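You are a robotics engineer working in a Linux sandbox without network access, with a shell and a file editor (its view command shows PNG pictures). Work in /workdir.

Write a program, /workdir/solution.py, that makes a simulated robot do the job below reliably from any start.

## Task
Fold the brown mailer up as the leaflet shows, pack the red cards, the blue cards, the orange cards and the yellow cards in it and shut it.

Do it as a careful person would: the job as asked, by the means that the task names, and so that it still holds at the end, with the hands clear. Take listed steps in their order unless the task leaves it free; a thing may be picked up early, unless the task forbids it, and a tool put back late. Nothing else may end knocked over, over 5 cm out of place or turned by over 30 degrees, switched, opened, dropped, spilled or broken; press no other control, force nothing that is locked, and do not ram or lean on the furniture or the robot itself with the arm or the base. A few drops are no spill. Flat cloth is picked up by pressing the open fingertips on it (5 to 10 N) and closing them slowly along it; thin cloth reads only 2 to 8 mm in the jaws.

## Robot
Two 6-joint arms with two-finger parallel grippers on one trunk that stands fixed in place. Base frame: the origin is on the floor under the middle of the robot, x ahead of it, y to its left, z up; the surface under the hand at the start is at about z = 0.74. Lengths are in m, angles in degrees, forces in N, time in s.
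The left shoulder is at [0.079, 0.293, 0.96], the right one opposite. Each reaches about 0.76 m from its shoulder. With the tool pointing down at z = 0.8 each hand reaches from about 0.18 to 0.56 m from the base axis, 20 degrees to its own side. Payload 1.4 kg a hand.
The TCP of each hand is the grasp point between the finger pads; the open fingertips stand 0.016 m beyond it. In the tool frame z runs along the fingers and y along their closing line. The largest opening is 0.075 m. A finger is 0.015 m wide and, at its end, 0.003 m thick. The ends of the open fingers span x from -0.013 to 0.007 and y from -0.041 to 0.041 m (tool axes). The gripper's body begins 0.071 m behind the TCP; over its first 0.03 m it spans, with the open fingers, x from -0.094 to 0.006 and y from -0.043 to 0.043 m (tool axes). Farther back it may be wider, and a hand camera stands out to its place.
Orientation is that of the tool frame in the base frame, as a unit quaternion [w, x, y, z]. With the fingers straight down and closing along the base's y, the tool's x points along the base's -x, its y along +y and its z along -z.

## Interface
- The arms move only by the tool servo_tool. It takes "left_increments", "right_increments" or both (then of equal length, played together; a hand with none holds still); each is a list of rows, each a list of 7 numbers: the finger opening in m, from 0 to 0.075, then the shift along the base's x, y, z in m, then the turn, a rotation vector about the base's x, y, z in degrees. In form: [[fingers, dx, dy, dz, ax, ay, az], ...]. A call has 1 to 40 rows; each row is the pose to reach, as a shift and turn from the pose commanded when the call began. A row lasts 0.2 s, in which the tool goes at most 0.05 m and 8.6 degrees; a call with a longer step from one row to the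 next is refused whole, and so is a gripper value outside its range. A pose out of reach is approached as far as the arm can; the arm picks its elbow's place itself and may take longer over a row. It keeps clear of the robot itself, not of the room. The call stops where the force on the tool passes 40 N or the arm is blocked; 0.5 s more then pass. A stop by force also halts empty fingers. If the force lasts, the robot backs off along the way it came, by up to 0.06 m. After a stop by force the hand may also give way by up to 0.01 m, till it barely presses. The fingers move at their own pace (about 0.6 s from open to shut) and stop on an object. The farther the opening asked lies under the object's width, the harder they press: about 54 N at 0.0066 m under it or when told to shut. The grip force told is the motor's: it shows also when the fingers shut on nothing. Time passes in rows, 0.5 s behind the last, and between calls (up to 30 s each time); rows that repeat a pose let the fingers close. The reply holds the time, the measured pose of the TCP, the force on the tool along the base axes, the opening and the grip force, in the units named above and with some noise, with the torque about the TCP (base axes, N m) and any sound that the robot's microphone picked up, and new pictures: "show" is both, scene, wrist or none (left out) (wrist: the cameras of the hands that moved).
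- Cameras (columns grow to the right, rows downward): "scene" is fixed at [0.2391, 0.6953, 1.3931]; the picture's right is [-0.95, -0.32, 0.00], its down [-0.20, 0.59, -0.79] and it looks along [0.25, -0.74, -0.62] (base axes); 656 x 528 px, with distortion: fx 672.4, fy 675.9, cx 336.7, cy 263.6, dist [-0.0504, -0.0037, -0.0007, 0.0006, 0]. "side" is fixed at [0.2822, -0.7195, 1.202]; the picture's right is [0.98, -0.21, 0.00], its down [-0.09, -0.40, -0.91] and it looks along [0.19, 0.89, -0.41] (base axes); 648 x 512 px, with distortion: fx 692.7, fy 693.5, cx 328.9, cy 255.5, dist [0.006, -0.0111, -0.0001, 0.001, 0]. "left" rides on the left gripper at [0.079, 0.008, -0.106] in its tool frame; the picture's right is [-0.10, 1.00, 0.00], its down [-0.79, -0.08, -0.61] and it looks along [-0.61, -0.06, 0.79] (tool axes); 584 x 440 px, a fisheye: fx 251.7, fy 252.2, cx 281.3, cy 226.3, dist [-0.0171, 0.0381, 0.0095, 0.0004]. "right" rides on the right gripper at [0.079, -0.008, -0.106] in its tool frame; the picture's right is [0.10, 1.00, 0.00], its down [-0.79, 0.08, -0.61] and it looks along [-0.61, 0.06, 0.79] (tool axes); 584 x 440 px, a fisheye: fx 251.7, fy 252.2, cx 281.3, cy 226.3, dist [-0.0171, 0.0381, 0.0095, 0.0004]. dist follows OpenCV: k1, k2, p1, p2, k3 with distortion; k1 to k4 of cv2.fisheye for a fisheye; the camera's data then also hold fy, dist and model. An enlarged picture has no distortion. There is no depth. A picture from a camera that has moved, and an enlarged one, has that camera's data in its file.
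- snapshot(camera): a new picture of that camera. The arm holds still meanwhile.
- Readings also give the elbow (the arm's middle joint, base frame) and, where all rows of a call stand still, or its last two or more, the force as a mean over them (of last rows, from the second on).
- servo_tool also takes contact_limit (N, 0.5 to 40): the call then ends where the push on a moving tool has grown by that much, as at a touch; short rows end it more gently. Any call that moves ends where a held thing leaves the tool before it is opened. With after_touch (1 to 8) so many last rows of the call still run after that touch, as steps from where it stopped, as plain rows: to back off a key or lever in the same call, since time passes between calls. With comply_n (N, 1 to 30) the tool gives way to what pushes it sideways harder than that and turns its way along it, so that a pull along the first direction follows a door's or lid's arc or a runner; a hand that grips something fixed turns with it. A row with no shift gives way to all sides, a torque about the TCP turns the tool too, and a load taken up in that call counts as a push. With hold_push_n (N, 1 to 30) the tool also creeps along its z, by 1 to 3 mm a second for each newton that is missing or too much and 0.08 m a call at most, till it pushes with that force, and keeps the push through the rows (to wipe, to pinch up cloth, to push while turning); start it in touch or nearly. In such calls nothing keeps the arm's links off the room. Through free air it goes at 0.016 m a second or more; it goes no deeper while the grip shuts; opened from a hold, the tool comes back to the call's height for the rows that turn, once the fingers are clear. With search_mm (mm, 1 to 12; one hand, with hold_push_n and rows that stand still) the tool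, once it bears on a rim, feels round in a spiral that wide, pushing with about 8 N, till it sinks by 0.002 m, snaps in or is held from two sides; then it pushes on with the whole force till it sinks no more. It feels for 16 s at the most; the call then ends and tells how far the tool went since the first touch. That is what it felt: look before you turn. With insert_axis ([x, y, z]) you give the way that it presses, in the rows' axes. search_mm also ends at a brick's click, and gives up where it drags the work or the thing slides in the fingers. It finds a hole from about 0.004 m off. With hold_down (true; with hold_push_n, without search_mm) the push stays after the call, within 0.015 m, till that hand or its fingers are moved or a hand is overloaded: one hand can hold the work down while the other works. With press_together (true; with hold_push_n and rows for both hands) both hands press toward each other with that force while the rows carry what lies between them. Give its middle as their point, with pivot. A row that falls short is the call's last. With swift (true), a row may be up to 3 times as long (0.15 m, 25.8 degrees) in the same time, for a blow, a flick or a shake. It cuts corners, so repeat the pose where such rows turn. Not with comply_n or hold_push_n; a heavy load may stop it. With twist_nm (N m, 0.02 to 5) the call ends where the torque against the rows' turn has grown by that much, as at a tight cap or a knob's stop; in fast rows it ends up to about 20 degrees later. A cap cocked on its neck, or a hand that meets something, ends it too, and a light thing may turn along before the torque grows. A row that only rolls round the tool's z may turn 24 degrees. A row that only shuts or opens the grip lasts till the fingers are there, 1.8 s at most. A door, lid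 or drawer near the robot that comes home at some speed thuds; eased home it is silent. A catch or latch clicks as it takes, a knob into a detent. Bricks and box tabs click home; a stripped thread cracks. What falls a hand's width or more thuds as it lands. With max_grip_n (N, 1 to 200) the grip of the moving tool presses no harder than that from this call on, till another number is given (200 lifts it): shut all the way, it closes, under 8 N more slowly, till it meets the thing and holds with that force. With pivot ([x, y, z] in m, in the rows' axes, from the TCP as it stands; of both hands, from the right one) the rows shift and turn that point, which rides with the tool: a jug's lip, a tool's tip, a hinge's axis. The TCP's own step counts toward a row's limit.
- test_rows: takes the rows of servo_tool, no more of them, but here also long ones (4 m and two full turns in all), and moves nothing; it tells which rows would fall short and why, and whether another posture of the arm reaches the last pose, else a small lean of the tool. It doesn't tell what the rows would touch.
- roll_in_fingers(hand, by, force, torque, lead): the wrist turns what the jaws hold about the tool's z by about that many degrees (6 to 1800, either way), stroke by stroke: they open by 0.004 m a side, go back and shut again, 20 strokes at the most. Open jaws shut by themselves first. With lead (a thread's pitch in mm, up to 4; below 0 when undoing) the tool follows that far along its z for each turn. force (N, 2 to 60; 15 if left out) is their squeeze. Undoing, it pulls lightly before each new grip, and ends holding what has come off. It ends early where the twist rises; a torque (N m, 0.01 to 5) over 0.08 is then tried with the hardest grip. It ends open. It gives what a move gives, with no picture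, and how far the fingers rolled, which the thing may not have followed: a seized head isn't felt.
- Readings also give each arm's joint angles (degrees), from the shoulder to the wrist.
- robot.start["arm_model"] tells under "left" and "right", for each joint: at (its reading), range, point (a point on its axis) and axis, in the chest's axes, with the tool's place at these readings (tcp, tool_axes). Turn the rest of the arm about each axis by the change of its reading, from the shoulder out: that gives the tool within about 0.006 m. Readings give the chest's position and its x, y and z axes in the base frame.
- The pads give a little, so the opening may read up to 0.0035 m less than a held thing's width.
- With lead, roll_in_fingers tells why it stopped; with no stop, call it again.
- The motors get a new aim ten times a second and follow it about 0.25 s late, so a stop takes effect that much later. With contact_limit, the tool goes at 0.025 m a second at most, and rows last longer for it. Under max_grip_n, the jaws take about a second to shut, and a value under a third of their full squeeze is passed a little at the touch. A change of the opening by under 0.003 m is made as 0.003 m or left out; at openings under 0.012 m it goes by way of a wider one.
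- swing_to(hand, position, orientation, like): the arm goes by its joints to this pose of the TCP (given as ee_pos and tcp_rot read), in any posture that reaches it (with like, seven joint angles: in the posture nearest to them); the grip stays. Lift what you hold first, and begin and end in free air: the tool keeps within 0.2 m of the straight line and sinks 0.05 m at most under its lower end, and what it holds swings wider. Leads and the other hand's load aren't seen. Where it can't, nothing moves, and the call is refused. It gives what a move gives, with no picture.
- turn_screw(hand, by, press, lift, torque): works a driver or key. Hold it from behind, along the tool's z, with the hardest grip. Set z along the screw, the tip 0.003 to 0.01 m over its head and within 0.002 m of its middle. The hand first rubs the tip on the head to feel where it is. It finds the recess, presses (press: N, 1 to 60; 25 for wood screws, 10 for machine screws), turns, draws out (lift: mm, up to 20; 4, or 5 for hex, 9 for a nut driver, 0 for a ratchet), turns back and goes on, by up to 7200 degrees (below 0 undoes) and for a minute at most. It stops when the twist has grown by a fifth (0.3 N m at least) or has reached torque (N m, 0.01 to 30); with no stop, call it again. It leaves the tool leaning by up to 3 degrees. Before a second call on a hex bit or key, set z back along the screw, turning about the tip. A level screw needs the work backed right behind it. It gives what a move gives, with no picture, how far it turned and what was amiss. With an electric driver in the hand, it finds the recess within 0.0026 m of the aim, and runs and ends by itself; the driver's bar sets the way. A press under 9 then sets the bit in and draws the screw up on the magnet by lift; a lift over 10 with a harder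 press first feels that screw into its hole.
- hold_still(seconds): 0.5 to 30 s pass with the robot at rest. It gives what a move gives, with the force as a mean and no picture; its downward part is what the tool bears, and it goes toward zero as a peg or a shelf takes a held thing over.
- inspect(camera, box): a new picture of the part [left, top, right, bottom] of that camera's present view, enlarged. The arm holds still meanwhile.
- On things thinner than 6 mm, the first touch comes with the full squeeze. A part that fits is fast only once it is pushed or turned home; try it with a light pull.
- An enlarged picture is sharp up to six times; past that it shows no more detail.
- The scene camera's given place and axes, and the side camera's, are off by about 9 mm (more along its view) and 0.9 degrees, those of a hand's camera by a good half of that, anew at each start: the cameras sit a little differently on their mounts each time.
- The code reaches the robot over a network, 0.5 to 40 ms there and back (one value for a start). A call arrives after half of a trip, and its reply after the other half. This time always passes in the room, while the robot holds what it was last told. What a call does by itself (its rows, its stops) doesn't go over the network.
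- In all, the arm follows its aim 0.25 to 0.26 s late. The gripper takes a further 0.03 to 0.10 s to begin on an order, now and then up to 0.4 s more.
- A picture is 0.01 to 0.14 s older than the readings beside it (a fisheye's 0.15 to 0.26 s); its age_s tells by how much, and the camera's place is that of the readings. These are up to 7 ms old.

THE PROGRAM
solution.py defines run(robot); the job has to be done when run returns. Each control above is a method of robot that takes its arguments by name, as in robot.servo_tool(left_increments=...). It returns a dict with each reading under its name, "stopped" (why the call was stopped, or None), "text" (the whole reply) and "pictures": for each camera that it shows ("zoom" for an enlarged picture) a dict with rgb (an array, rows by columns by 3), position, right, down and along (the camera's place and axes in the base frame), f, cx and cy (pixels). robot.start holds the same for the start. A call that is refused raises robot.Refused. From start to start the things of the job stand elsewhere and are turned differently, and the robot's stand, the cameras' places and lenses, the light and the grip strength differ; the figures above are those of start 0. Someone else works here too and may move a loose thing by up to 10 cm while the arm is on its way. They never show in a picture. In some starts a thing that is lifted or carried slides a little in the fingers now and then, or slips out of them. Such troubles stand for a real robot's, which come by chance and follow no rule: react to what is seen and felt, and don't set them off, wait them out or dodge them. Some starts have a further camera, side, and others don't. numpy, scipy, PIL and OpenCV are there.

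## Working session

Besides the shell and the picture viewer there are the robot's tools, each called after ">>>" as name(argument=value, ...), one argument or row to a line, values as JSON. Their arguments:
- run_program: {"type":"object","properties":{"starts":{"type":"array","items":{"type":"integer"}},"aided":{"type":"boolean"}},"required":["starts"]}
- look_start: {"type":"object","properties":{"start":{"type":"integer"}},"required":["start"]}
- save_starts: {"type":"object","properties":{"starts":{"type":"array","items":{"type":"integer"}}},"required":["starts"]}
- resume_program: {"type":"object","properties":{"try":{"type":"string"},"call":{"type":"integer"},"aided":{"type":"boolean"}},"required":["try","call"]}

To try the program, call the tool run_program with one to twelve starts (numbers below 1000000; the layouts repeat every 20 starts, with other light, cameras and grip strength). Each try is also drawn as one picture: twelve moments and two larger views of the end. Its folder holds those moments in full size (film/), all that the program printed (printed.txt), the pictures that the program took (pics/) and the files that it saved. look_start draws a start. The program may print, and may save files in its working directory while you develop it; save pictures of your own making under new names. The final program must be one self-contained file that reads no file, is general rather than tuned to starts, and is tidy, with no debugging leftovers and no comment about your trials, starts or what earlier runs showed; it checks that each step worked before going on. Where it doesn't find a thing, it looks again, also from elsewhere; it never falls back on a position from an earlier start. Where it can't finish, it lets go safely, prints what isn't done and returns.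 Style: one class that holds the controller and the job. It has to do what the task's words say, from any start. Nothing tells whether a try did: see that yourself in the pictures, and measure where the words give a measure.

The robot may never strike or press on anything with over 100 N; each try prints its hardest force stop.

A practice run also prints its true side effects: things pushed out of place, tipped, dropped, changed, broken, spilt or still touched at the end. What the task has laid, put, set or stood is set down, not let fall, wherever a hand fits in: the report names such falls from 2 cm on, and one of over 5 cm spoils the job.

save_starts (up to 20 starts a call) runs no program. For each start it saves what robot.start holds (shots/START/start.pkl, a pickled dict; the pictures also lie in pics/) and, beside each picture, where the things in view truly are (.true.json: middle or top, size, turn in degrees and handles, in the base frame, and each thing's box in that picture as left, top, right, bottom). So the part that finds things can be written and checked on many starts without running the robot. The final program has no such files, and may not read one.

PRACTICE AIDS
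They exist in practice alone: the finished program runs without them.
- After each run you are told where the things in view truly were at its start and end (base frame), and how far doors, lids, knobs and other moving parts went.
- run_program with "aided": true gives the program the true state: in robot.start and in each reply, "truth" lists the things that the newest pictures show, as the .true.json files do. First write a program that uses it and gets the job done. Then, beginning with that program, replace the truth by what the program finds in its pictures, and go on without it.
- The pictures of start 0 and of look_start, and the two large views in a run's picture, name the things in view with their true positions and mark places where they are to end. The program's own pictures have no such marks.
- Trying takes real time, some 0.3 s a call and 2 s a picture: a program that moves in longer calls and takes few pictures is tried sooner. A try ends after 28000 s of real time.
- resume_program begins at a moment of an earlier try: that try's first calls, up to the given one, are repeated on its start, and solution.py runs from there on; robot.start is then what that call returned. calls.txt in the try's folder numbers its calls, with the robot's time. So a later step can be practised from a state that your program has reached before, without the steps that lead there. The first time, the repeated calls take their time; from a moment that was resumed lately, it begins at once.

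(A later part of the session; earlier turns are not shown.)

>>> run_program(
  starts=[281,284,285,291,292,294,297,299,303,306,310,313],
)

```text
start 281: the program ran to its end; ended at 1448 s after 714 calls; force stops 0; side effects: none; picture: runs/125_start281/film.png
truly, at the start (base frame, m): brown mailer middle [0.238, -0.001, 0.741], turned -107.0 degrees; red cards middle [0.454, 0.152, 0.749], turned 26.0 degrees; brown mailer inside top [0.242, -0.002, 0.743], turned -107.0 degrees; blue cards middle [0.455, -0.247, 0.749], turned -8.0 degrees; orange cards middle [0.562, 0.211, 0.749], turned 115.0 degrees; yellow cards middle [0.541, -0.224, 0.749], turned 65.0 degrees; brown mailer left outer wall middle [0.273, 0.117, 0.741], turned to 0.0 degrees (shut 90.0, open 0.0); brown mailer left wall top middle [0.282, 0.148, 0.741], turned to 0.0 degrees (shut 90.0, open 0.0); brown mailer left back ear middle [0.359, 0.087, 0.741], turned to 0.0 degrees (shut 90.0, open 0.0); brown mailer left inner wall middle [0.291, 0.178, 0.741], turned to 0.0 degrees (shut 90.0, open 0.0); brown mailer right back ear middle [0.292, -0.14, 0.741], turned to 0.0 degrees (shut 90.0, open 0.0); brown mailer left front ear middle [0.184, 0.139, 0.741], turned to -0.0 degrees (shut 90.0, open 0.0); brown mailer right lid wing middle [0.386, -0.153, 0.741], turned to 0.0 degrees (shut 90.0, open 0.0); brown mailer back wall middle [0.327, -0.027, 0.741], turned to -0.0 degrees (shut 90.0, open 0.0); brown mailer left lid wing middle [0.446, 0.045, 0.741], turned to 0.0 degrees (shut 90.0, open 0.0); brown mailer right outer wall middle [0.203, -0.118, 0.741], turned to 0.0 degrees (shut 90.0, open 0.0)
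truly, at the end (base frame, m): brown mailer middle [0.404, 0.01, 0.741], turned -112.0 degrees; red cards middle [0.448, 0.032, 0.752], turned -22.0 degrees; brown mailer inside top [0.407, 0.008, 0.743], turned -112.0 degrees; blue cards middle [0.422, -0.031, 0.752], turned -21.0 degrees; orange cards middle [0.393, 0.056, 0.752], turned -21.0 degrees; yellow cards middle [0.37, -0.009, 0.752], turned 159.0 degrees; brown mailer right wall top middle [0.37, -0.074, 0.799], turned to 93.5 degrees (shut 90.0, open 0.0); brown mailer left wall top middle [0.437, 0.094, 0.799], turned to 92.8 degrees (shut 90.0, open 0.0); brown mailer left front ear middle [0.404, 0.107, 0.77], turned to 89.6 degrees (shut 90.0, open 0.0); brown mailer right back ear middle [0.403, -0.087, 0.769], turned to 89.6 degrees (shut 90.0, open 0.0); brown mailer right outer wall middle [0.369, -0.077, 0.771], turned to 89.5 degrees (shut 90.0, open 0.0); brown mailer right lid wing middle [0.374, -0.065, 0.776], turned to 93.1 degrees (shut 90.0, open 0.0); brown mailer right inner wall middle [0.372, -0.071, 0.771], turned to 85.8 degrees (shut 90.0, open 0.0); brown mailer left outer wall middle [0.438, 0.097, 0.771], turned to 89.5 degrees (shut 90.0, open 0.0); brown mailer left lid wing middle [0.434, 0.086, 0.776], turned to 90.0 degrees (shut 90.0, open 0.0); brown mailer left inner wall middle [0.436, 0.09, 0.771], turned to 86.5 degrees (shut 90.0, open 0.0)
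truly, parts that move: brown mailer left outer wall turns from 90 (shut) to 0 (open) degrees: 0 at the start, -0.1 to 90.4 on the way, 89.5 at the end; brown mailer left wall top turns from 90 (shut) to 0 (open) degrees: 0 at the start, 0 to 98.3 on the way, 92.8 at the end; brown mailer left back ear turns from 90 (shut) to 0 (open) degrees: 0 at the start, -7.3 to 150.1 on the way, 89.6 at the end; brown mailer left inner wall turns from 90 (shut) to 0 (open) degrees: 0 at the start, 0 to 99.3 on the way, 86.5 at the end; brown mailer right back ear turns from 90 (shut) to 0 (open) degrees: 0 at the start, -7.3 to 150.2 on the way, 89.6 at the end; brown mailer left front ear turns from 90 (shut) to 0 (open) degrees: -0 at the start, -14.2 to 152 on the way, 89.6 at the end; brown mailer right lid wing turns from 90 (shut) to 0 (open) degrees: 0 at the start, 0 to 156.1 on the way, 93.1 at the end; brown mailer back wall turns from 90 (shut) to 0 (open) degrees: -0 at the start, -0 to 138.2 on the way, 90.7 at the end
The mailer is folded up, packed and shut.

start 284: the program ran to its end; ended at 1480 s after 745 calls; force stops 1, the hardest at 40 N; side effects: none; picture: runs/125_start284/film.png
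truly, at the start (base frame, m): brown mailer middle [0.323, -0.071, 0.741], turned -75.0 degrees; red cards middle [0.392, 0.205, 0.749], turned 151.0 degrees; brown mailer inside top [0.326, -0.07, 0.743], turned -75.0 degrees; blue cards middle [0.552, -0.226, 0.749], turned -160.0 degrees; orange cards middle [0.581, 0.177, 0.749], turned 144.0 degrees; yellow cards middle [0.477, -0.23, 0.749], turned 0.0 degrees; brown mailer left inner wall middle [0.274, 0.11, 0.741], turned to 0.0 degrees (shut 90.0, open 0.0); brown mailer left wall top middle [0.283, 0.079, 0.741], turned to 0.0 degrees (shut 90.0, open 0.0); brown mailer left outer wall middle [0.291, 0.048, 0.741], turned to 0.0 degrees (shut 90.0, open 0.0); brown mailer left back ear middle [0.381, 0.068, 0.741], turned to 0.0 degrees (shut 90.0, open 0.0); pink ticket roll middle [0.26, -0.432, 0.755], turned -15.0 degrees; pink ticket roll middle [0.188, -0.433, 0.755], turned -65.0 degrees; pink ticket roll middle [0.322, -0.388, 0.755], turned 10.0 degrees; pink ticket roll middle [0.256, -0.358, 0.755], turned -40.0 degrees; brown mailer left front ear middle [0.203, 0.02, 0.741], turned to -0.0 degrees (shut 90.0, open 0.0); pink ticket roll middle [0.184, -0.36, 0.755], turned -90.0 degrees
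truly, at the end (base frame, m): brown mailer middle [0.407, 0.009, 0.741], turned -114.0 degrees; red cards middle [0.452, 0.028, 0.752], turned 156.0 degrees; brown mailer inside top [0.41, 0.008, 0.743], turned -114.0 degrees; blue cards middle [0.425, -0.036, 0.752], turned 158.0 degrees; orange cards middle [0.395, 0.052, 0.752], turned -24.0 degrees; yellow cards middle [0.373, -0.013, 0.752], turned -23.0 degrees; brown mailer right wall top middle [0.37, -0.073, 0.799], turned to 93.5 degrees (shut 90.0, open 0.0); brown mailer left wall top middle [0.443, 0.092, 0.799], turned to 92.0 degrees (shut 90.0, open 0.0); brown mailer right back ear middle [0.402, -0.087, 0.769], turned to 89.6 degrees (shut 90.0, open 0.0); brown mailer right outer wall middle [0.369, -0.076, 0.771], turned to 89.5 degrees (shut 90.0, open 0.0); brown mailer left front ear middle [0.41, 0.106, 0.77], turned to 89.6 degrees (shut 90.0, open 0.0); brown mailer right lid wing middle [0.374, -0.064, 0.776], turned to 96.3 degrees (shut 90.0, open 0.0); brown mailer right inner wall middle [0.372, -0.07, 0.771], turned to 85.8 degrees (shut 90.0, open 0.0); brown mailer left outer wall middle [0.444, 0.095, 0.771], turned to 89.5 degrees (shut 90.0, open 0.0); brown mailer left lid wing middle [0.44, 0.084, 0.776], turned to 89.8 degrees (shut 90.0, open 0.0); brown mailer right front ear middle [0.338, -0.059, 0.77], turned to 89.6 degrees (shut 90.0, open 0.0)
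truly, parts that move: brown mailer left inner wall turns from 90 (shut) to 0 (open) degrees: 0 at the start, 0 to 107.3 on the way, 87.3 at the end; brown mailer left wall top turns from 90 (shut) to 0 (open) degrees: 0 at the start, -0.2 to 98.3 on the way, 92 at the end; brown mailer left outer wall turns from 90 (shut) to 0 (open) degrees: 0 at the start, -0.1 to 90.2 on the way, 89.5 at the end; brown mailer left back ear turns from 90 (shut) to 0 (open) degrees: 0 at the start, -6 to 149.9 on the way, 89.6 at the end; brown mailer left front ear turns from 90 (shut) to 0 (open) degrees: -0 at the start, -17.2 to 148.7 on the way, 89.6 at the end; brown mailer right inner wall turns from 90 (shut) to 0 (open) degrees: 0 at the start, 0 to 109.8 on the way, 85.8 at the end; brown mailer right front ear turns from 90 (shut) to 0 (open) degrees: -0 at the start, -17.2 to 151.1 on the way, 89.6 at the end; brown mailer right wall top turns from 90 (shut) to 0 (open) degrees: 0 at the start, -0.7 to 95.4 on the way, 93.5 at the end
The mailer is folded up, packed and shut.

start 285: the program ran to its end; ended at 1452 s after 721 calls; force stops 0; side effects: none; picture: runs/125_start285/film.png
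truly, at the start (base frame, m): brown mailer middle [0.296, 0.005, 0.741], turned -88.0 degrees; red cards middle [0.421, 0.218, 0.749], turned 1.0 degrees; brown mailer inside top [0.3, 0.005, 0.743], turned -88.0 degrees; blue cards middle [0.458, -0.213, 0.749], turned -128.0 degrees; orange cards middle [0.586, 0.201, 0.749], turned 42.0 degrees; yellow cards middle [0.581, -0.212, 0.749], turned 127.0 degrees; brown mailer left back ear middle [0.385, 0.126, 0.741], turned to 0.0 degrees (shut 90.0, open 0.0); brown mailer left inner wall middle [0.291, 0.192, 0.741], turned to 0.0 degrees (shut 90.0, open 0.0); brown mailer left wall top middle [0.292, 0.16, 0.741], turned to 0.0 degrees (shut 90.0, open 0.0); brown mailer left outer wall middle [0.293, 0.128, 0.741], turned to 0.0 degrees (shut 90.0, open 0.0); brown mailer left lid wing middle [0.479, 0.114, 0.741], turned to 0.0 degrees (shut 90.0, open 0.0); brown mailer right outer wall middle [0.299, -0.117, 0.741], turned to 0.0 degrees (shut 90.0, open 0.0); brown mailer right wall top middle [0.3, -0.15, 0.741], turned to 0.0 degrees (shut 90.0, open 0.0); brown mailer right inner wall middle [0.301, -0.181, 0.741], turned to 0.0 degrees (shut 90.0, open 0.0); brown mailer left front ear middle [0.201, 0.121, 0.741], turned to -0.0 degrees (shut 90.0, open 0.0); brown mailer right back ear middle [0.391, -0.111, 0.741], turned to 0.0 degrees (shut 90.0, open 0.0)
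truly, at the end (base frame, m): brown mailer middle [0.403, 0.007, 0.741], turned -111.0 degrees; red cards middle [0.446, 0.032, 0.752], turned -21.0 degrees; brown mailer inside top [0.407, 0.005, 0.743], turned -111.0 degrees; blue cards middle [0.421, -0.032, 0.752], turned -21.0 degrees; orange cards middle [0.389, 0.053, 0.752], turned -20.0 degrees; yellow cards middle [0.368, -0.014, 0.752], turned 158.0 degrees; brown mailer right wall top middle [0.371, -0.078, 0.799], turned to 93.3 degrees (shut 90.0, open 0.0); brown mailer left wall top middle [0.436, 0.091, 0.799], turned to 91.4 degrees (shut 90.0, open 0.0); brown mailer right back ear middle [0.403, -0.09, 0.769], turned to 89.6 degrees (shut 90.0, open 0.0); brown mailer left front ear middle [0.402, 0.104, 0.77], turned to 89.6 degrees (shut 90.0, open 0.0); brown mailer right outer wall middle [0.369, -0.081, 0.771], turned to 89.5 degrees (shut 90.0, open 0.0); brown mailer right lid wing middle [0.374, -0.068, 0.776], turned to 93.8 degrees (shut 90.0, open 0.0); brown mailer right inner wall middle [0.372, -0.074, 0.771], turned to 86.0 degrees (shut 90.0, open 0.0); brown mailer left outer wall middle [0.437, 0.094, 0.771], turned to 89.5 degrees (shut 90.0, open 0.0); brown mailer left lid wing middle [0.433, 0.083, 0.776], turned to 89.8 degrees (shut 90.0, open 0.0); brown mailer right front ear middle [0.337, -0.065, 0.77], turned to 89.6 degrees (shut 90.0, open 0.0)
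truly, parts that move: brown mailer left back ear turns from 90 (shut) to 0 (open) degrees: 0 at the start, -5.4 to 150.7 on the way, 89.6 at the end; brown mailer left inner wall turns from 90 (shut) to 0 (open) degrees: 0 at the start, 0 to 108.4 on the way, 87.8 at the end; brown mailer left wall top turns from 90 (shut) to 0 (open) degrees: 0 at the start, 0 to 98.1 on the way, 91.4 at the end; brown mailer left outer wall turns from 90 (shut) to 0 (open) degrees: 0 at the start, -0.1 to 90.4 on the way, 89.5 at the end; brown mailer left lid wing turns from 90 (shut) to 0 (open) degrees: 0 at the start, 0 to 158.1 on the way, 89.8 at the end; brown mailer right outer wall turns from 90 (shut) to 0 (open) degrees: 0 at the start, -0.1 to 90 on the way, 89.5 at the end; brown mailer right wall top turns from 90 (shut) to 0 (open) degrees: 0 at the start, -0.4 to 94.6 on the way, 93.3 at the end; brown mailer right inner wall turns from 90 (shut) to 0 (open) degrees: 0 at the start, -0.2 to 109.4 on the way, 86 at the end
The mailer is folded up, packed and shut.

start 291: the program ran to its end; ended at 1448 s after 722 calls; force stops 0; side effects: none; picture: runs/125_start291/film.png
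truly, at the start (base frame, m): brown mailer middle [0.397, 0.07, 0.741], turned -78.0 degrees; red cards middle [0.483, 0.323, 0.749], turned 120.0 degrees; brown mailer inside top [0.401, 0.071, 0.743], turned -78.0 degrees; blue cards middle [0.544, -0.142, 0.749], turned -18.0 degrees; orange cards middle [0.629, 0.314, 0.749], turned -76.0 degrees; yellow cards middle [0.688, -0.087, 0.749], turned 73.0 degrees; pink ticket roll middle [0.338, -0.333, 0.755], turned -65.0 degrees; pink ticket roll middle [0.41, -0.332, 0.755], turned -15.0 degrees; pink ticket roll middle [0.334, -0.26, 0.755], turned -90.0 degrees; brown mailer left inner wall middle [0.357, 0.253, 0.741], turned to 0.0 degrees (shut 90.0, open 0.0); brown mailer left wall top middle [0.364, 0.221, 0.741], turned to 0.0 degrees (shut 90.0, open 0.0); brown mailer left outer wall middle [0.371, 0.19, 0.741], turned to 0.0 degrees (shut 90.0, open 0.0); pink ticket roll middle [0.406, -0.258, 0.755], turned -40.0 degrees; brown mailer left front ear middle [0.282, 0.166, 0.741], turned to -0.0 degrees (shut 90.0, open 0.0); pink ticket roll middle [0.472, -0.288, 0.755], turned 10.0 degrees; brown mailer left back ear middle [0.461, 0.206, 0.741], turned to 0.0 degrees (shut 90.0, open 0.0)
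truly, at the end (base frame, m): brown mailer middle [0.409, 0.075, 0.741], turned -112.0 degrees; red cards middle [0.449, 0.094, 0.752], turned -22.0 degrees; brown mailer inside top [0.412, 0.074, 0.743], turned -112.0 degrees; blue cards middle [0.429, 0.029, 0.752], turned -21.0 degrees; orange cards middle [0.397, 0.119, 0.752], turned 158.0 degrees; yellow cards middle [0.373, 0.05, 0.752], turned 159.0 degrees; brown mailer right wall top middle [0.375, -0.009, 0.799], turned to 93.5 degrees (shut 90.0, open 0.0); brown mailer left wall top middle [0.442, 0.159, 0.799], turned to 91.5 degrees (shut 90.0, open 0.0); brown mailer left front ear middle [0.409, 0.172, 0.77], turned to 89.6 degrees (shut 90.0, open 0.0); brown mailer right back ear middle [0.408, -0.021, 0.769], turned to 89.6 degrees (shut 90.0, open 0.0); brown mailer right outer wall middle [0.374, -0.012, 0.771], turned to 89.5 degrees (shut 90.0, open 0.0); brown mailer left lid wing middle [0.439, 0.152, 0.776], turned to 89.8 degrees (shut 90.0, open 0.0); brown mailer left outer wall middle [0.443, 0.162, 0.771], turned to 89.5 degrees (shut 90.0, open 0.0); brown mailer right lid wing middle [0.379, 0.001, 0.776], turned to 95.7 degrees (shut 90.0, open 0.0); brown mailer left inner wall middle [0.441, 0.155, 0.771], turned to 87.8 degrees (shut 90.0, open 0.0); brown mailer right inner wall middle [0.377, -0.005, 0.771], turned to 85.7 degrees (shut 90.0, open 0.0)
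truly, parts that move: brown mailer left inner wall turns from 90 (shut) to 0 (open) degrees: 0 at the start, -0.1 to 107.5 on the way, 87.8 at the end; brown mailer left wall top turns from 90 (shut) to 0 (open) degrees: 0 at the start, 0 to 97.6 on the way, 91.5 at the end; brown mailer left outer wall turns from 90 (shut) to 0 (open) degrees: 0 at the start, -0.3 to 90.4 on the way, 89.5 at the end; brown mailer left front ear turns from 90 (shut) to 0 (open) degrees: -0 at the start, -13.3 to 148.3 on the way, 89.6 at the end; brown mailer left back ear turns from 90 (shut) to 0 (open) degrees: 0 at the start, -4.6 to 149.1 on the way, 89.6 at the end; brown mailer right front ear turns from 90 (shut) to 0 (open) degrees: -0 at the start, -13.3 to 152.4 on the way, 89.6 at the end; brown mailer back wall turns from 90 (shut) to 0 (open) degrees: -0 at the start, -0.1 to 136.9 on the way, 91 at the end; brown mailer left lid wing turns from 90 (shut) to 0 (open) degrees: 0 at the start, 0 to 156.7 on the way, 89.8 at the end
The mailer is folded up, packed and shut.

start 292: the program ran to its end; ended at 1516 s after 775 calls; force stops 0; side effects: none; picture: runs/125_start292/film.png
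truly, at the start (base frame, m): brown mailer middle [0.414, 0.023, 0.741], turned -80.0 degrees; red cards middle [0.702, 0.286, 0.749], turned -153.0 degrees; brown mailer inside top [0.418, 0.024, 0.743], turned -80.0 degrees; blue cards middle [0.578, -0.15, 0.749], turned -139.0 degrees; orange cards middle [0.571, 0.296, 0.749], turned 47.0 degrees; yellow cards middle [0.674, -0.137, 0.749], turned 44.0 degrees; brown mailer left inner wall middle [0.383, 0.207, 0.741], turned to 0.0 degrees (shut 90.0, open 0.0); brown mailer left wall top middle [0.388, 0.176, 0.741], turned to 0.0 degrees (shut 90.0, open 0.0); brown mailer left front ear middle [0.304, 0.125, 0.741], turned to -0.0 degrees (shut 90.0, open 0.0); brown mailer left outer wall middle [0.394, 0.144, 0.741], turned to 0.0 degrees (shut 90.0, open 0.0); pink ticket roll middle [0.338, -0.333, 0.755], turned -65.0 degrees; pink ticket roll middle [0.41, -0.332, 0.755], turned -15.0 degrees; brown mailer left back ear middle [0.485, 0.155, 0.741], turned to 0.0 degrees (shut 90.0, open 0.0); brown mailer front wall middle [0.323, 0.008, 0.741], turned to 0.0 degrees (shut 90.0, open 0.0); pink ticket roll middle [0.334, -0.26, 0.755], turned -90.0 degrees; pink ticket roll middle [0.472, -0.288, 0.755], turned 10.0 degrees
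truly, at the end (base frame, m): brown mailer middle [0.396, 0.091, 0.741], turned -108.0 degrees; red cards middle [0.439, 0.117, 0.752], turned 162.0 degrees; brown mailer inside top [0.4, 0.09, 0.743], turned -108.0 degrees; blue cards middle [0.419, 0.052, 0.752], turned -18.0 degrees; orange cards middle [0.381, 0.132, 0.752], turned -17.0 degrees; yellow cards middle [0.359, 0.065, 0.752], turned 162.0 degrees; brown mailer right wall top middle [0.368, 0.005, 0.799], turned to 93.2 degrees (shut 90.0, open 0.0); brown mailer left wall top middle [0.424, 0.177, 0.799], turned to 92.3 degrees (shut 90.0, open 0.0); brown mailer left front ear middle [0.39, 0.188, 0.77], turned to 89.6 degrees (shut 90.0, open 0.0); brown mailer right back ear middle [0.401, -0.005, 0.769], turned to 89.6 degrees (shut 90.0, open 0.0); brown mailer right outer wall middle [0.367, 0.002, 0.771], turned to 89.5 degrees (shut 90.0, open 0.0); brown mailer right lid wing middle [0.371, 0.015, 0.776], turned to 93.8 degrees (shut 90.0, open 0.0); brown mailer right inner wall middle [0.369, 0.009, 0.771], turned to 86.1 degrees (shut 90.0, open 0.0); brown mailer left outer wall middle [0.425, 0.18, 0.771], turned to 89.5 degrees (shut 90.0, open 0.0); brown mailer left lid wing middle [0.421, 0.169, 0.776], turned to 90.2 degrees (shut 90.0, open 0.0); brown mailer left inner wall middle [0.423, 0.173, 0.771], turned to 86.9 degrees (shut 90.0, open 0.0)
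truly, parts that move: brown mailer left inner wall turns from 90 (shut) to 0 (open) degrees: 0 at the start, -0.1 to 110.1 on the way, 86.9 at the end; brown mailer left wall top turns from 90 (shut) to 0 (open) degrees: 0 at the start, 0 to 98.2 on the way, 92.3 at the end; brown mailer left front ear turns from 90 (shut) to 0 (open) degrees: -0 at the start, -19.4 to 161.7 on the way, 89.6 at the end; brown mailer left outer wall turns from 90 (shut) to 0 (open) degrees: 0 at the start, -0.1 to 90.4 on the way, 89.5 at the end; brown mailer left back ear turns from 90 (shut) to 0 (open) degrees: 0 at the start, -6.9 to 145.6 on the way, 89.6 at the end; brown mailer front wall turns from 90 (shut) to 0 (open) degrees: 0 at the start, 0 to 143.3 on the way, 89.4 at the end; brown mailer right front ear turns from 90 (shut) to 0 (open) degrees: -0 at the start, -19.4 to 153.7 on the way, 89.6 at the end; brown mailer right inner wall turns from 90 (shut) to 0 (open) degrees: 0 at the start, 0 to 110.5 on the way, 86.1 at the end
The mailer is folded up, packed and shut.

start 294: the program ran to its end; ended at 1480 s after 757 calls; force stops 0; side effects: none; picture: runs/125_start294/film.png
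truly, at the start (base frame, m): brown mailer middle [0.387, -0.012, 0.741], turned -91.0 degrees; red cards middle [0.493, 0.213, 0.749], turned 0.0 degrees; brown mailer inside top [0.391, -0.012, 0.743], turned -91.0 degrees; blue cards middle [0.595, -0.2, 0.749], turned 2.0 degrees; orange cards middle [0.585, 0.191, 0.749], turned 10.0 degrees; yellow cards middle [0.673, -0.243, 0.749], turned -16.0 degrees; pink ticket roll middle [0.288, -0.433, 0.755], turned -65.0 degrees; pink ticket roll middle [0.36, -0.432, 0.755], turned -15.0 degrees; pink ticket roll middle [0.284, -0.36, 0.755], turned -90.0 degrees; pink ticket roll middle [0.356, -0.358, 0.755], turned -40.0 degrees; pink ticket roll middle [0.422, -0.388, 0.755], turned 10.0 degrees; peg stand middle [0.547, -0.39, 0.767], turned -90.0 degrees; brown mailer right inner wall middle [0.384, -0.198, 0.741], turned to 0.0 degrees (shut 90.0, open 0.0); brown mailer left inner wall middle [0.391, 0.175, 0.741], turned to 0.0 degrees (shut 90.0, open 0.0); brown mailer right wall top middle [0.385, -0.167, 0.741], turned to 0.0 degrees (shut 90.0, open 0.0); brown mailer left wall top middle [0.39, 0.143, 0.741], turned to 0.0 degrees (shut 90.0, open 0.0)
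truly, at the end (base frame, m): brown mailer middle [0.413, 0.009, 0.741], turned -112.0 degrees; red cards middle [0.452, 0.028, 0.752], turned -24.0 degrees; brown mailer inside top [0.417, 0.007, 0.743], turned -112.0 degrees; blue cards middle [0.427, -0.036, 0.752], turned -24.0 degrees; orange cards middle [0.398, 0.053, 0.752], turned -21.0 degrees; yellow cards middle [0.375, -0.013, 0.752], turned -21.0 degrees; brown mailer right wall top middle [0.38, -0.075, 0.799], turned to 92.9 degrees (shut 90.0, open 0.0); brown mailer left wall top middle [0.446, 0.093, 0.799], turned to 91.7 degrees (shut 90.0, open 0.0); brown mailer right back ear middle [0.412, -0.088, 0.769], turned to 89.6 degrees (shut 90.0, open 0.0); brown mailer left front ear middle [0.413, 0.106, 0.77], turned to 89.6 degrees (shut 90.0, open 0.0); brown mailer right outer wall middle [0.378, -0.078, 0.771], turned to 89.5 degrees (shut 90.0, open 0.0); brown mailer right lid wing middle [0.383, -0.066, 0.776], turned to 94.2 degrees (shut 90.0, open 0.0); brown mailer right inner wall middle [0.381, -0.072, 0.771], turned to 86.4 degrees (shut 90.0, open 0.0); brown mailer left outer wall middle [0.447, 0.096, 0.771], turned to 89.5 degrees (shut 90.0, open 0.0); brown mailer left lid wing middle [0.443, 0.085, 0.776], turned to 89.3 degrees (shut 90.0, open 0.0); brown mailer left inner wall middle [0.445, 0.089, 0.771], turned to 87.5 degrees (shut 90.0, open 0.0)
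truly, parts that move: brown mailer right inner wall turns from 90 (shut) to 0 (open) degrees: 0 at the start, -0.1 to 110 on the way, 86.4 at the end; brown mailer left inner wall turns from 90 (shut) to 0 (open) degrees: 0 at the start, -0.1 to 107.4 on the way, 87.5 at the end; brown mailer right wall top turns from 90 (shut) to 0 (open) degrees: 0 at the start, 0 to 97.7 on the way, 92.9 at the end; brown mailer left wall top turns from 90 (shut) to 0 (open) degrees: 0 at the start, 0 to 98 on the way, 91.7 at the end; brown mailer right front ear turns from 90 (shut) to 0 (open) degrees: -0 at the start, -18.2 to 155.6 on the way, 89.6 at the end; brown mailer left outer wall turns from 90 (shut) to 0 (open) degrees: 0 at the start, -0.1 to 90.4 on the way, 89.5 at the end; brown mailer left front ear turns from 90 (shut) to 0 (open) degrees: -0 at the start, -18.2 to 154.8 on the way, 89.6 at the end; brown mailer left back ear turns from 90 (shut) to 0 (open) degrees: 0 at the start, -6.7 to 150.8 on the way, 89.6 at the end
The mailer is folded up, packed and shut.

start 297: the program ran to its end; ended at 1483 s after 762 calls; force stops 0; side effects: none; picture: runs/125_start297/film.png
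truly, at the start (base frame, m): brown mailer middle [0.419, 0.044, 0.741], turned -65.0 degrees; red cards middle [0.534, 0.314, 0.749], turned -97.0 degrees; brown mailer inside top [0.422, 0.046, 0.743], turned -65.0 degrees; blue cards middle [0.6, -0.123, 0.749], turned -173.0 degrees; orange cards middle [0.699, 0.31, 0.749], turned 88.0 degrees; yellow cards middle [0.72, -0.112, 0.749], turned 175.0 degrees; pink ticket roll middle [0.338, -0.333, 0.755], turned -65.0 degrees; pink ticket roll middle [0.41, -0.332, 0.755], turned -15.0 degrees; pink ticket roll middle [0.334, -0.26, 0.755], turned -90.0 degrees; pink ticket roll middle [0.472, -0.288, 0.755], turned 10.0 degrees; pink ticket roll middle [0.406, -0.258, 0.755], turned -40.0 degrees; peg stand middle [0.597, -0.29, 0.767], turned -90.0 degrees; brown mailer left inner wall middle [0.341, 0.214, 0.741], turned to 0.0 degrees (shut 90.0, open 0.0); brown mailer left wall top middle [0.354, 0.185, 0.741], turned to 0.0 degrees (shut 90.0, open 0.0); brown mailer right front ear middle [0.385, -0.102, 0.741], turned to -0.0 degrees (shut 90.0, open 0.0); brown mailer right inner wall middle [0.497, -0.126, 0.741], turned to 0.0 degrees (shut 90.0, open 0.0)
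truly, at the end (base frame, m): brown mailer middle [0.392, 0.076, 0.741], turned -112.0 degrees; red cards middle [0.432, 0.098, 0.752], turned 158.0 degrees; brown mailer inside top [0.396, 0.074, 0.743], turned -112.0 degrees; blue cards middle [0.413, 0.032, 0.752], turned 159.0 degrees; orange cards middle [0.38, 0.119, 0.752], turned -22.0 degrees; yellow cards middle [0.355, 0.053, 0.752], turned 158.0 degrees; brown mailer left wall top middle [0.426, 0.159, 0.799], turned to 92.1 degrees (shut 90.0, open 0.0); brown mailer right wall top middle [0.358, -0.008, 0.799], turned to 93.6 degrees (shut 90.0, open 0.0); brown mailer left front ear middle [0.393, 0.173, 0.77], turned to 89.6 degrees (shut 90.0, open 0.0); brown mailer right back ear middle [0.39, -0.021, 0.769], turned to 89.6 degrees (shut 90.0, open 0.0); brown mailer left lid wing middle [0.422, 0.152, 0.776], turned to 89.9 degrees (shut 90.0, open 0.0); brown mailer left outer wall middle [0.427, 0.162, 0.771], turned to 89.5 degrees (shut 90.0, open 0.0); brown mailer right outer wall middle [0.357, -0.011, 0.771], turned to 89.5 degrees (shut 90.0, open 0.0); brown mailer left inner wall middle [0.424, 0.156, 0.771], turned to 87.2 degrees (shut 90.0, open 0.0); brown mailer right inner wall middle [0.36, -0.004, 0.771], turned to 85.7 degrees (shut 90.0, open 0.0); brown mailer right lid wing middle [0.362, 0.003, 0.776], turned to 97.9 degrees (shut 90.0, open 0.0)
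truly, parts that move: brown mailer left inner wall turns from 90 (shut) to 0 (open) degrees: 0 at the start, -0.1 to 100.5 on the way, 87.2 at the end; brown mailer left wall top turns from 90 (shut) to 0 (open) degrees: 0 at the start, 0 to 98.1 on the way, 92.1 at the end; brown mailer right front ear turns from 90 (shut) to 0 (open) degrees: -0 at the start, -24 to 151.7 on the way, 89.6 at the end; brown mailer right inner wall turns from 90 (shut) to 0 (open) degrees: 0 at the start, -0.1 to 110.1 on the way, 85.7 at the end; brown mailer left outer wall turns from 90 (shut) to 0 (open) degrees: 0 at the start, -0.1 to 90 on the way, 89.5 at the end; brown mailer left back ear turns from 90 (shut) to 0 (open) degrees: 0 at the start, -6.5 to 148.3 on the way, 89.6 at the end; brown mailer left front ear turns from 90 (shut) to 0 (open) degrees: -0 at the start, -24 to 150.4 on the way, 89.6 at the end; brown mailer left lid wing turns from 90 (shut) to 0 (open) degrees: 0 at the start, 0 to 159.1 on the way, 89.9 at the end
The mailer is folded up, packed and shut.

start 299: the program ran to its end; ended at 1442 s after 722 calls; force stops 0; side effects: none; picture: runs/125_start299/film.png
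truly, at the start (base frame, m): brown mailer middle [0.326, 0.06, 0.741], turned -113.0 degrees; red cards middle [0.569, 0.188, 0.749], turned -108.0 degrees; brown mailer inside top [0.33, 0.059, 0.743], turned -113.0 degrees; blue cards middle [0.342, -0.214, 0.749], turned -77.0 degrees; orange cards middle [0.705, 0.225, 0.749], turned -75.0 degrees; yellow cards middle [0.568, -0.185, 0.749], turned -153.0 degrees; brown mailer right wall top middle [0.265, -0.082, 0.741], turned to 0.0 degrees (shut 90.0, open 0.0); brown mailer right inner wall middle [0.252, -0.111, 0.741], turned to 0.0 degrees (shut 90.0, open 0.0); brown mailer right outer wall middle [0.278, -0.052, 0.741], turned to 0.0 degrees (shut 90.0, open 0.0); brown mailer right back ear middle [0.364, -0.085, 0.741], turned to 0.0 degrees (shut 90.0, open 0.0); brown mailer right front ear middle [0.195, -0.012, 0.741], turned to -0.0 degrees (shut 90.0, open 0.0); brown mailer left front ear middle [0.289, 0.205, 0.741], turned to -0.0 degrees (shut 90.0, open 0.0); brown mailer front wall middle [0.241, 0.097, 0.741], turned to 0.0 degrees (shut 90.0, open 0.0); brown mailer left outer wall middle [0.375, 0.173, 0.741], turned to 0.0 degrees (shut 90.0, open 0.0); brown mailer left wall top middle [0.388, 0.202, 0.741], turned to 0.0 degrees (shut 90.0, open 0.0); brown mailer back wall middle [0.412, 0.023, 0.741], turned to -0.0 degrees (shut 90.0, open 0.0)
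truly, at the end (base frame, m): brown mailer middle [0.404, 0.056, 0.741], turned -111.0 degrees; red cards middle [0.448, 0.079, 0.752], turned 159.0 degrees; brown mailer inside top [0.408, 0.055, 0.743], turned -111.0 degrees; blue cards middle [0.424, 0.015, 0.752], turned -21.0 degrees; orange cards middle [0.393, 0.1, 0.752], turned 159.0 degrees; yellow cards middle [0.368, 0.036, 0.752], turned -20.0 degrees; brown mailer right wall top middle [0.372, -0.028, 0.799], turned to 93.6 degrees (shut 90.0, open 0.0); brown mailer left wall top middle [0.436, 0.14, 0.799], turned to 91.0 degrees (shut 90.0, open 0.0); brown mailer right back ear middle [0.405, -0.04, 0.769], turned to 89.6 degrees (shut 90.0, open 0.0); brown mailer left front ear middle [0.403, 0.153, 0.77], turned to 89.6 degrees (shut 90.0, open 0.0); brown mailer right outer wall middle [0.371, -0.031, 0.771], turned to 89.5 degrees (shut 90.0, open 0.0); brown mailer right lid wing middle [0.375, -0.019, 0.776], turned to 93.6 degrees (shut 90.0, open 0.0); brown mailer right inner wall middle [0.373, -0.024, 0.771], turned to 85.7 degrees (shut 90.0, open 0.0); brown mailer left outer wall middle [0.438, 0.144, 0.771], turned to 89.5 degrees (shut 90.0, open 0.0); brown mailer left lid wing middle [0.433, 0.133, 0.776], turned to 90.0 degrees (shut 90.0, open 0.0); brown mailer left inner wall middle [0.435, 0.137, 0.771], turned to 88.3 degrees (shut 90.0, open 0.0)
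truly, parts that move: brown mailer right wall top turns from 90 (shut) to 0 (open) degrees: 0 at the start, 0 to 97.8 on the way, 93.6 at the end; brown mailer right inner wall turns from 90 (shut) to 0 (open) degrees: 0 at the start, 0 to 109.7 on the way, 85.7 at the end; brown mailer right outer wall turns from 90 (shut) to 0 (open) degrees: 0 at the start, -0.1 to 89.9 on the way, 89.5 at the end; brown mailer right back ear turns from 90 (shut) to 0 (open) degrees: 0 at the start, -7.6 to 150.6 on the way, 89.6 at the end; brown mailer right front ear turns from 90 (shut) to 0 (open) degrees: -0 at the start, -16.1 to 155.1 on the way, 89.6 at the end; brown mailer left front ear turns from 90 (shut) to 0 (open) degrees: -0 at the start, -16.1 to 149.6 on the way, 89.6 at the end; brown mailer front wall turns from 90 (shut) to 0 (open) degrees: 0 at the start, 0 to 142.4 on the way, 89.4 at the end; brown mailer left outer wall turns from 90 (shut) to 0 (open) degrees: 0 at the start, 0 to 90.4 on the way, 89.5 at the end
The mailer is folded up, packed and shut.

start 303: the program ran to its end; ended at 1454 s after 722 calls; force stops 0; side effects: none; picture: runs/125_start303/film.png
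truly, at the start (base frame, m): brown mailer middle [0.303, -0.045, 0.741], turned -98.0 degrees; red cards middle [0.448, 0.149, 0.749], turned -9.0 degrees; brown mailer inside top [0.307, -0.046, 0.743], turned -98.0 degrees; blue cards middle [0.426, -0.285, 0.749], turned -38.0 degrees; orange cards middle [0.575, 0.106, 0.749], turned -124.0 degrees; yellow cards middle [0.56, -0.302, 0.749], turned 21.0 degrees; brown mailer left wall top middle [0.324, 0.108, 0.741], turned to 0.0 degrees (shut 90.0, open 0.0); brown mailer left outer wall middle [0.32, 0.076, 0.741], turned to 0.0 degrees (shut 90.0, open 0.0); brown mailer left inner wall middle [0.328, 0.14, 0.741], turned to 0.0 degrees (shut 90.0, open 0.0); brown mailer left front ear middle [0.228, 0.084, 0.741], turned to -0.0 degrees (shut 90.0, open 0.0); brown mailer left back ear middle [0.41, 0.059, 0.741], turned to 0.0 degrees (shut 90.0, open 0.0); brown mailer right back ear middle [0.378, -0.175, 0.741], turned to 0.0 degrees (shut 90.0, open 0.0); brown mailer right wall top middle [0.282, -0.199, 0.741], turned to 0.0 degrees (shut 90.0, open 0.0); brown mailer right inner wall middle [0.278, -0.23, 0.741], turned to 0.0 degrees (shut 90.0, open 0.0); brown mailer right outer wall middle [0.286, -0.167, 0.741], turned to 0.0 degrees (shut 90.0, open 0.0); brown mailer front wall middle [0.211, -0.033, 0.741], turned to 0.0 degrees (shut 90.0, open 0.0)
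truly, at the end (base frame, m): brown mailer middle [0.408, -0.041, 0.741], turned -112.0 degrees; red cards middle [0.451, -0.022, 0.752], turned -22.0 degrees; brown mailer inside top [0.412, -0.042, 0.743], turned -112.0 degrees; blue cards middle [0.426, -0.086, 0.752], turned -22.0 degrees; orange cards middle [0.397, 0.002, 0.752], turned 157.0 degrees; yellow cards middle [0.373, -0.064, 0.752], turned 159.0 degrees; brown mailer right wall top middle [0.374, -0.124, 0.799], turned to 93.5 degrees (shut 90.0, open 0.0); brown mailer left wall top middle [0.442, 0.043, 0.799], turned to 92.7 degrees (shut 90.0, open 0.0); brown mailer left front ear middle [0.409, 0.056, 0.77], turned to 89.6 degrees (shut 90.0, open 0.0); brown mailer right back ear middle [0.407, -0.138, 0.769], turned to 89.6 degrees (shut 90.0, open 0.0); brown mailer right outer wall middle [0.373, -0.127, 0.771], turned to 89.5 degrees (shut 90.0, open 0.0); brown mailer right lid wing middle [0.378, -0.115, 0.776], turned to 95.0 degrees (shut 90.0, open 0.0); brown mailer right inner wall middle [0.375, -0.121, 0.771], turned to 85.8 degrees (shut 90.0, open 0.0); brown mailer left outer wall middle [0.444, 0.046, 0.771], turned to 89.5 degrees (shut 90.0, open 0.0); brown mailer left lid wing middle [0.439, 0.035, 0.776], turned to 89.7 degrees (shut 90.0, open 0.0); brown mailer left inner wall middle [0.441, 0.039, 0.771], turned to 86.6 degrees (shut 90.0, open 0.0)
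truly, parts that move: brown mailer left wall top turns from 90 (shut) to 0 (open) degrees: 0 at the start, 0 to 97.1 on the way, 92.7 at the end; brown mailer left outer wall turns from 90 (shut) to 0 (open) degrees: 0 at the start, -0.1 to 90.4 on the way, 89.5 at the end; brown mailer left inner wall turns from 90 (shut) to 0 (open) degrees: 0 at the start, 0 to 99.3 on the way, 86.6 at the end; brown mailer left front ear turns from 90 (shut) to 0 (open) degrees: -0 at the start, -23 to 146.8 on the way, 89.6 at the end; brown mailer left back ear turns from 90 (shut) to 0 (open) degrees: 0 at the start, -5.1 to 151.8 on the way, 89.6 at the end; brown mailer right back ear turns from 90 (shut) to 0 (open) degrees: 0 at the start, -5.1 to 155.7 on the way, 89.6 at the end; brown mailer right wall top turns from 90 (shut) to 0 (open) degrees: 0 at the start, 0 to 98.1 on the way, 93.5 at the end; brown mailer right inner wall turns from 90 (shut) to 0 (open) degrees: 0 at the start, -0.1 to 109.8 on the way, 85.8 at the end
The mailer is folded up, packed and shut.

start 306: the program ran to its end; ended at 1433 s after 713 calls; force stops 0; side effects: none; picture: runs/125_start306/film.png
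truly, at the start (base frame, m): brown mailer middle [0.275, 0.029, 0.741], turned -93.0 degrees; red cards middle [0.435, 0.255, 0.749], turned -2.0 degrees; brown mailer inside top [0.279, 0.029, 0.743], turned -93.0 degrees; blue cards middle [0.39, -0.21, 0.749], turned 102.0 degrees; orange cards middle [0.548, 0.232, 0.749], turned -80.0 degrees; yellow cards middle [0.532, -0.204, 0.749], turned 90.0 degrees; brown mailer left back ear middle [0.373, 0.143, 0.741], turned to 0.0 degrees (shut 90.0, open 0.0); brown mailer left wall top middle [0.283, 0.184, 0.741], turned to 0.0 degrees (shut 90.0, open 0.0); brown mailer left outer wall middle [0.282, 0.152, 0.741], turned to 0.0 degrees (shut 90.0, open 0.0); brown mailer left inner wall middle [0.285, 0.216, 0.741], turned to 0.0 degrees (shut 90.0, open 0.0); brown mailer left lid wing middle [0.466, 0.122, 0.741], turned to 0.0 degrees (shut 90.0, open 0.0); brown mailer back wall middle [0.368, 0.024, 0.741], turned to -0.0 degrees (shut 90.0, open 0.0); brown mailer right wall top middle [0.266, -0.125, 0.741], turned to 0.0 degrees (shut 90.0, open 0.0); brown mailer right inner wall middle [0.265, -0.157, 0.741], turned to 0.0 degrees (shut 90.0, open 0.0); brown mailer left front ear middle [0.19, 0.153, 0.741], turned to -0.0 degrees (shut 90.0, open 0.0); brown mailer right outer wall middle [0.268, -0.093, 0.741], turned to 0.0 degrees (shut 90.0, open 0.0)
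truly, at the end (base frame, m): brown mailer middle [0.4, 0.058, 0.741], turned -111.0 degrees; red cards middle [0.444, 0.08, 0.752], turned -22.0 degrees; brown mailer inside top [0.404, 0.057, 0.743], turned -111.0 degrees; blue cards middle [0.419, 0.017, 0.752], turned 159.0 degrees; orange cards middle [0.389, 0.102, 0.752], turned 158.0 degrees; yellow cards middle [0.363, 0.036, 0.752], turned 159.0 degrees; brown mailer right wall top middle [0.368, -0.026, 0.799], turned to 93.8 degrees (shut 90.0, open 0.0); brown mailer left wall top middle [0.433, 0.142, 0.799], turned to 93.4 degrees (shut 90.0, open 0.0); brown mailer left front ear middle [0.399, 0.155, 0.77], turned to 89.6 degrees (shut 90.0, open 0.0); brown mailer right back ear middle [0.401, -0.039, 0.769], turned to 89.6 degrees (shut 90.0, open 0.0); brown mailer right outer wall middle [0.367, -0.029, 0.771], turned to 89.5 degrees (shut 90.0, open 0.0); brown mailer right lid wing middle [0.372, -0.016, 0.776], turned to 96.8 degrees (shut 90.0, open 0.0); brown mailer right inner wall middle [0.369, -0.022, 0.771], turned to 85.5 degrees (shut 90.0, open 0.0); brown mailer left outer wall middle [0.434, 0.145, 0.771], turned to 89.5 degrees (shut 90.0, open 0.0); brown mailer left lid wing middle [0.43, 0.135, 0.776], turned to 89.7 degrees (shut 90.0, open 0.0); brown mailer left inner wall middle [0.431, 0.139, 0.771], turned to 85.8 degrees (shut 90.0, open 0.0)
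truly, parts that move: brown mailer left back ear turns from 90 (shut) to 0 (open) degrees: 0 at the start, -6.3 to 151.3 on the way, 89.6 at the end; brown mailer left wall top turns from 90 (shut) to 0 (open) degrees: 0 at the start, 0 to 98.8 on the way, 93.4 at the end; brown mailer left outer wall turns from 90 (shut) to 0 (open) degrees: 0 at the start, -0.1 to 90.4 on the way, 89.5 at the end; brown mailer left inner wall turns from 90 (shut) to 0 (open) degrees: 0 at the start, 0 to 109.5 on the way, 85.8 at the end; brown mailer left lid wing turns from 90 (shut) to 0 (open) degrees: 0 at the start, 0 to 160 on the way, 89.7 at the end; brown mailer back wall turns from 90 (shut) to 0 (open) degrees: -0 at the start, -0 to 137.7 on the way, 90.7 at the end; brown mailer right wall top turns from 90 (shut) to 0 (open) degrees: 0 at the start, -0.4 to 97.1 on the way, 93.8 at the end; brown mailer right inner wall turns from 90 (shut) to 0 (open) degrees: 0 at the start, -0.1 to 109.8 on the way, 85.5 at the end
The mailer is folded up, packed and shut.

start 310: the program ran to its end; ended at 1427 s after 720 calls; force stops 0; side effects: none; picture: runs/125_start310/film.png
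truly, at the start (base frame, m): brown mailer middle [0.265, 0.075, 0.741], turned -88.0 degrees; red cards middle [0.388, 0.308, 0.749], turned -22.0 degrees; brown mailer inside top [0.269, 0.075, 0.743], turned -88.0 degrees; blue cards middle [0.381, -0.148, 0.749], turned -12.0 degrees; orange cards middle [0.5, 0.298, 0.749], turned 40.0 degrees; yellow cards middle [0.553, -0.079, 0.749], turned -168.0 degrees; brown mailer left back ear middle [0.353, 0.196, 0.741], turned to 0.0 degrees (shut 90.0, open 0.0); brown mailer left outer wall middle [0.261, 0.197, 0.741], turned to 0.0 degrees (shut 90.0, open 0.0); brown mailer left wall top middle [0.26, 0.229, 0.741], turned to 0.0 degrees (shut 90.0, open 0.0); brown mailer left inner wall middle [0.259, 0.261, 0.741], turned to 0.0 degrees (shut 90.0, open 0.0); pink ticket roll middle [0.26, -0.332, 0.755], turned -15.0 degrees; brown mailer left lid wing middle [0.448, 0.185, 0.741], turned to 0.0 degrees (shut 90.0, open 0.0); brown mailer back wall middle [0.358, 0.078, 0.741], turned to -0.0 degrees (shut 90.0, open 0.0); pink ticket roll middle [0.322, -0.288, 0.755], turned 10.0 degrees; pink ticket roll middle [0.188, -0.333, 0.755], turned -65.0 degrees; brown mailer left front ear middle [0.17, 0.19, 0.741], turned to -0.0 degrees (shut 90.0, open 0.0)
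truly, at the end (base frame, m): brown mailer middle [0.391, 0.077, 0.741], turned -113.0 degrees; red cards middle [0.435, 0.094, 0.752], turned 157.0 degrees; brown mailer inside top [0.395, 0.075, 0.743], turned -113.0 degrees; blue cards middle [0.407, 0.031, 0.752], turned -23.0 degrees; orange cards middle [0.38, 0.122, 0.752], turned -23.0 degrees; yellow cards middle [0.353, 0.059, 0.752], turned -23.0 degrees; brown mailer left wall top middle [0.427, 0.16, 0.799], turned to 92.7 degrees (shut 90.0, open 0.0); brown mailer right wall top middle [0.355, -0.006, 0.799], turned to 93.5 degrees (shut 90.0, open 0.0); brown mailer left front ear middle [0.394, 0.174, 0.77], turned to 89.6 degrees (shut 90.0, open 0.0); brown mailer right back ear middle [0.388, -0.02, 0.769], turned to 89.6 degrees (shut 90.0, open 0.0); brown mailer left lid wing middle [0.423, 0.152, 0.776], turned to 89.5 degrees (shut 90.0, open 0.0); brown mailer left outer wall middle [0.428, 0.163, 0.771], turned to 89.5 degrees (shut 90.0, open 0.0); brown mailer right outer wall middle [0.354, -0.009, 0.771], turned to 89.5 degrees (shut 90.0, open 0.0); brown mailer left inner wall middle [0.425, 0.156, 0.771], turned to 86.5 degrees (shut 90.0, open 0.0); brown mailer right inner wall middle [0.357, -0.003, 0.771], turned to 85.8 degrees (shut 90.0, open 0.0); brown mailer right lid wing middle [0.359, 0.004, 0.776], turned to 96.6 degrees (shut 90.0, open 0.0)
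truly, parts that move: brown mailer left back ear turns from 90 (shut) to 0 (open) degrees: 0 at the start, -6.1 to 153.3 on the way, 89.6 at the end; brown mailer left outer wall turns from 90 (shut) to 0 (open) degrees: 0 at the start, -0.1 to 90.4 on the way, 89.5 at the end; brown mailer left wall top turns from 90 (shut) to 0 (open) degrees: 0 at the start, 0 to 98.1 on the way, 92.7 at the end; brown mailer left inner wall turns from 90 (shut) to 0 (open) degrees: 0 at the start, 0 to 99.7 on the way, 86.5 at the end; brown mailer left lid wing turns from 90 (shut) to 0 (open) degrees: 0 at the start, 0 to 162.8 on the way, 89.5 at the end; brown mailer back wall turns from 90 (shut) to 0 (open) degrees: -0 at the start, -0 to 137.6 on the way, 91 at the end; brown mailer left front ear turns from 90 (shut) to 0 (open) degrees: -0 at the start, -18.6 to 152.2 on the way, 89.6 at the end; brown mailer right inner wall turns from 90 (shut) to 0 (open) degrees: 0 at the start, -0.1 to 110.5 on the way, 85.8 at the end
The mailer is folded up, packed and shut.

start 313: the program ran to its end; ended at 1461 s after 732 calls; force stops 1, the hardest at 40 N; side effects: none; picture: runs/125_start313/film.png
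truly, at the start (base frame, m): brown mailer middle [0.257, 0.038, 0.741], turned -88.0 degrees; red cards middle [0.448, 0.262, 0.749], turned 26.0 degrees; brown mailer inside top [0.261, 0.039, 0.743], turned -88.0 degrees; blue cards middle [0.54, -0.14, 0.749], turned -15.0 degrees; orange cards middle [0.552, 0.206, 0.749], turned 173.0 degrees; yellow cards middle [0.422, -0.175, 0.749], turned 21.0 degrees; pink ticket roll middle [0.26, -0.382, 0.755], turned -15.0 degrees; pink ticket roll middle [0.322, -0.338, 0.755], turned 10.0 degrees; peg stand middle [0.447, -0.34, 0.767], turned -90.0 degrees; pink ticket roll middle [0.188, -0.383, 0.755], turned -65.0 degrees; pink ticket roll middle [0.256, -0.308, 0.755], turned -40.0 degrees; pink ticket roll middle [0.184, -0.31, 0.755], turned -90.0 degrees; brown mailer left inner wall middle [0.25, 0.225, 0.741], turned to 0.0 degrees (shut 90.0, open 0.0); brown mailer left wall top middle [0.251, 0.193, 0.741], turned to 0.0 degrees (shut 90.0, open 0.0); brown mailer left outer wall middle [0.252, 0.161, 0.741], turned to 0.0 degrees (shut 90.0, open 0.0); brown mailer left back ear middle [0.344, 0.16, 0.741], turned to 0.0 degrees (shut 90.0, open 0.0)
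truly, at the end (base frame, m): brown mailer middle [0.402, 0.057, 0.741], turned -112.0 degrees; red cards middle [0.446, 0.077, 0.752], turned -22.0 degrees; brown mailer inside top [0.406, 0.055, 0.743], turned -112.0 degrees; blue cards middle [0.423, 0.013, 0.752], turned -21.0 degrees; orange cards middle [0.394, 0.101, 0.752], turned 158.0 degrees; yellow cards middle [0.367, 0.037, 0.752], turned -22.0 degrees; brown mailer right wall top middle [0.369, -0.027, 0.799], turned to 93.5 degrees (shut 90.0, open 0.0); brown mailer left wall top middle [0.436, 0.141, 0.799], turned to 91.5 degrees (shut 90.0, open 0.0); brown mailer right back ear middle [0.402, -0.04, 0.769], turned to 89.6 degrees (shut 90.0, open 0.0); brown mailer right outer wall middle [0.368, -0.03, 0.771], turned to 89.5 degrees (shut 90.0, open 0.0); brown mailer right lid wing middle [0.373, -0.017, 0.776], turned to 96.1 degrees (shut 90.0, open 0.0); brown mailer right inner wall middle [0.37, -0.023, 0.771], turned to 85.8 degrees (shut 90.0, open 0.0); brown mailer left outer wall middle [0.437, 0.144, 0.771], turned to 89.5 degrees (shut 90.0, open 0.0); brown mailer left lid wing middle [0.433, 0.133, 0.776], turned to 89.7 degrees (shut 90.0, open 0.0); brown mailer left inner wall middle [0.434, 0.137, 0.771], turned to 87.8 degrees (shut 90.0, open 0.0); brown mailer left back ear middle [0.468, 0.128, 0.769], turned to 89.6 degrees (shut 90.0, open 0.0)
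truly, parts that move: brown mailer left inner wall turns from 90 (shut) to 0 (open) degrees: 0 at the start, 0 to 109.4 on the way, 87.8 at the end; brown mailer left wall top turns from 90 (shut) to 0 (open) degrees: 0 at the start, 0 to 97.3 on the way, 91.5 at the end; brown mailer left outer wall turns from 90 (shut) to 0 (open) degrees: 0 at the start, -0.1 to 90.4 on the way, 89.5 at the end; brown mailer left back ear turns from 90 (shut) to 0 (open) degrees: 0 at the start, -6.9 to 151.7 on the way, 89.6 at the end; brown mailer right inner wall turns from 90 (shut) to 0 (open) degrees: 0 at the start, 0 to 110.2 on the way, 85.8 at the end; brown mailer right wall top turns from 90 (shut) to 0 (open) degrees: 0 at the start, 0 to 97 on the way, 93.5 at the end; brown mailer left lid wing turns from 90 (shut) to 0 (open) degrees: 0 at the start, 0 to 157.7 on the way, 89.7 at the end; brown mailer lid turns from 90 (shut) to 0 (open) degrees: -0 at the start, -125.1 to 91.5 on the way, 91.5 at the end
The mailer is folded up, packed and shut.
```

```bash
cd /workdir && cp solution.py /tmp/solution_125.py && rm -rf /tmp/src_125 && cp -r src /tmp/src_125 && ls runs/125_start281 runs/125_start281/film | head -40; for s in 284 313; do grep -n -i "stop" runs/125_start$s/calls.txt | cut -c1-250; done
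```

```text
runs/125_start281:
calls.txt
film
film.png
pics
printed.txt
solution.py

runs/125_start281/film:
00_0s.png
01_65s.png
02_117s.png
03_190s.png
04_413s.png
05_590s.png
06_770s.png
07_901s.png
08_1064s.png
09_1284s.png
10_1352s.png
11_1448s.png
```

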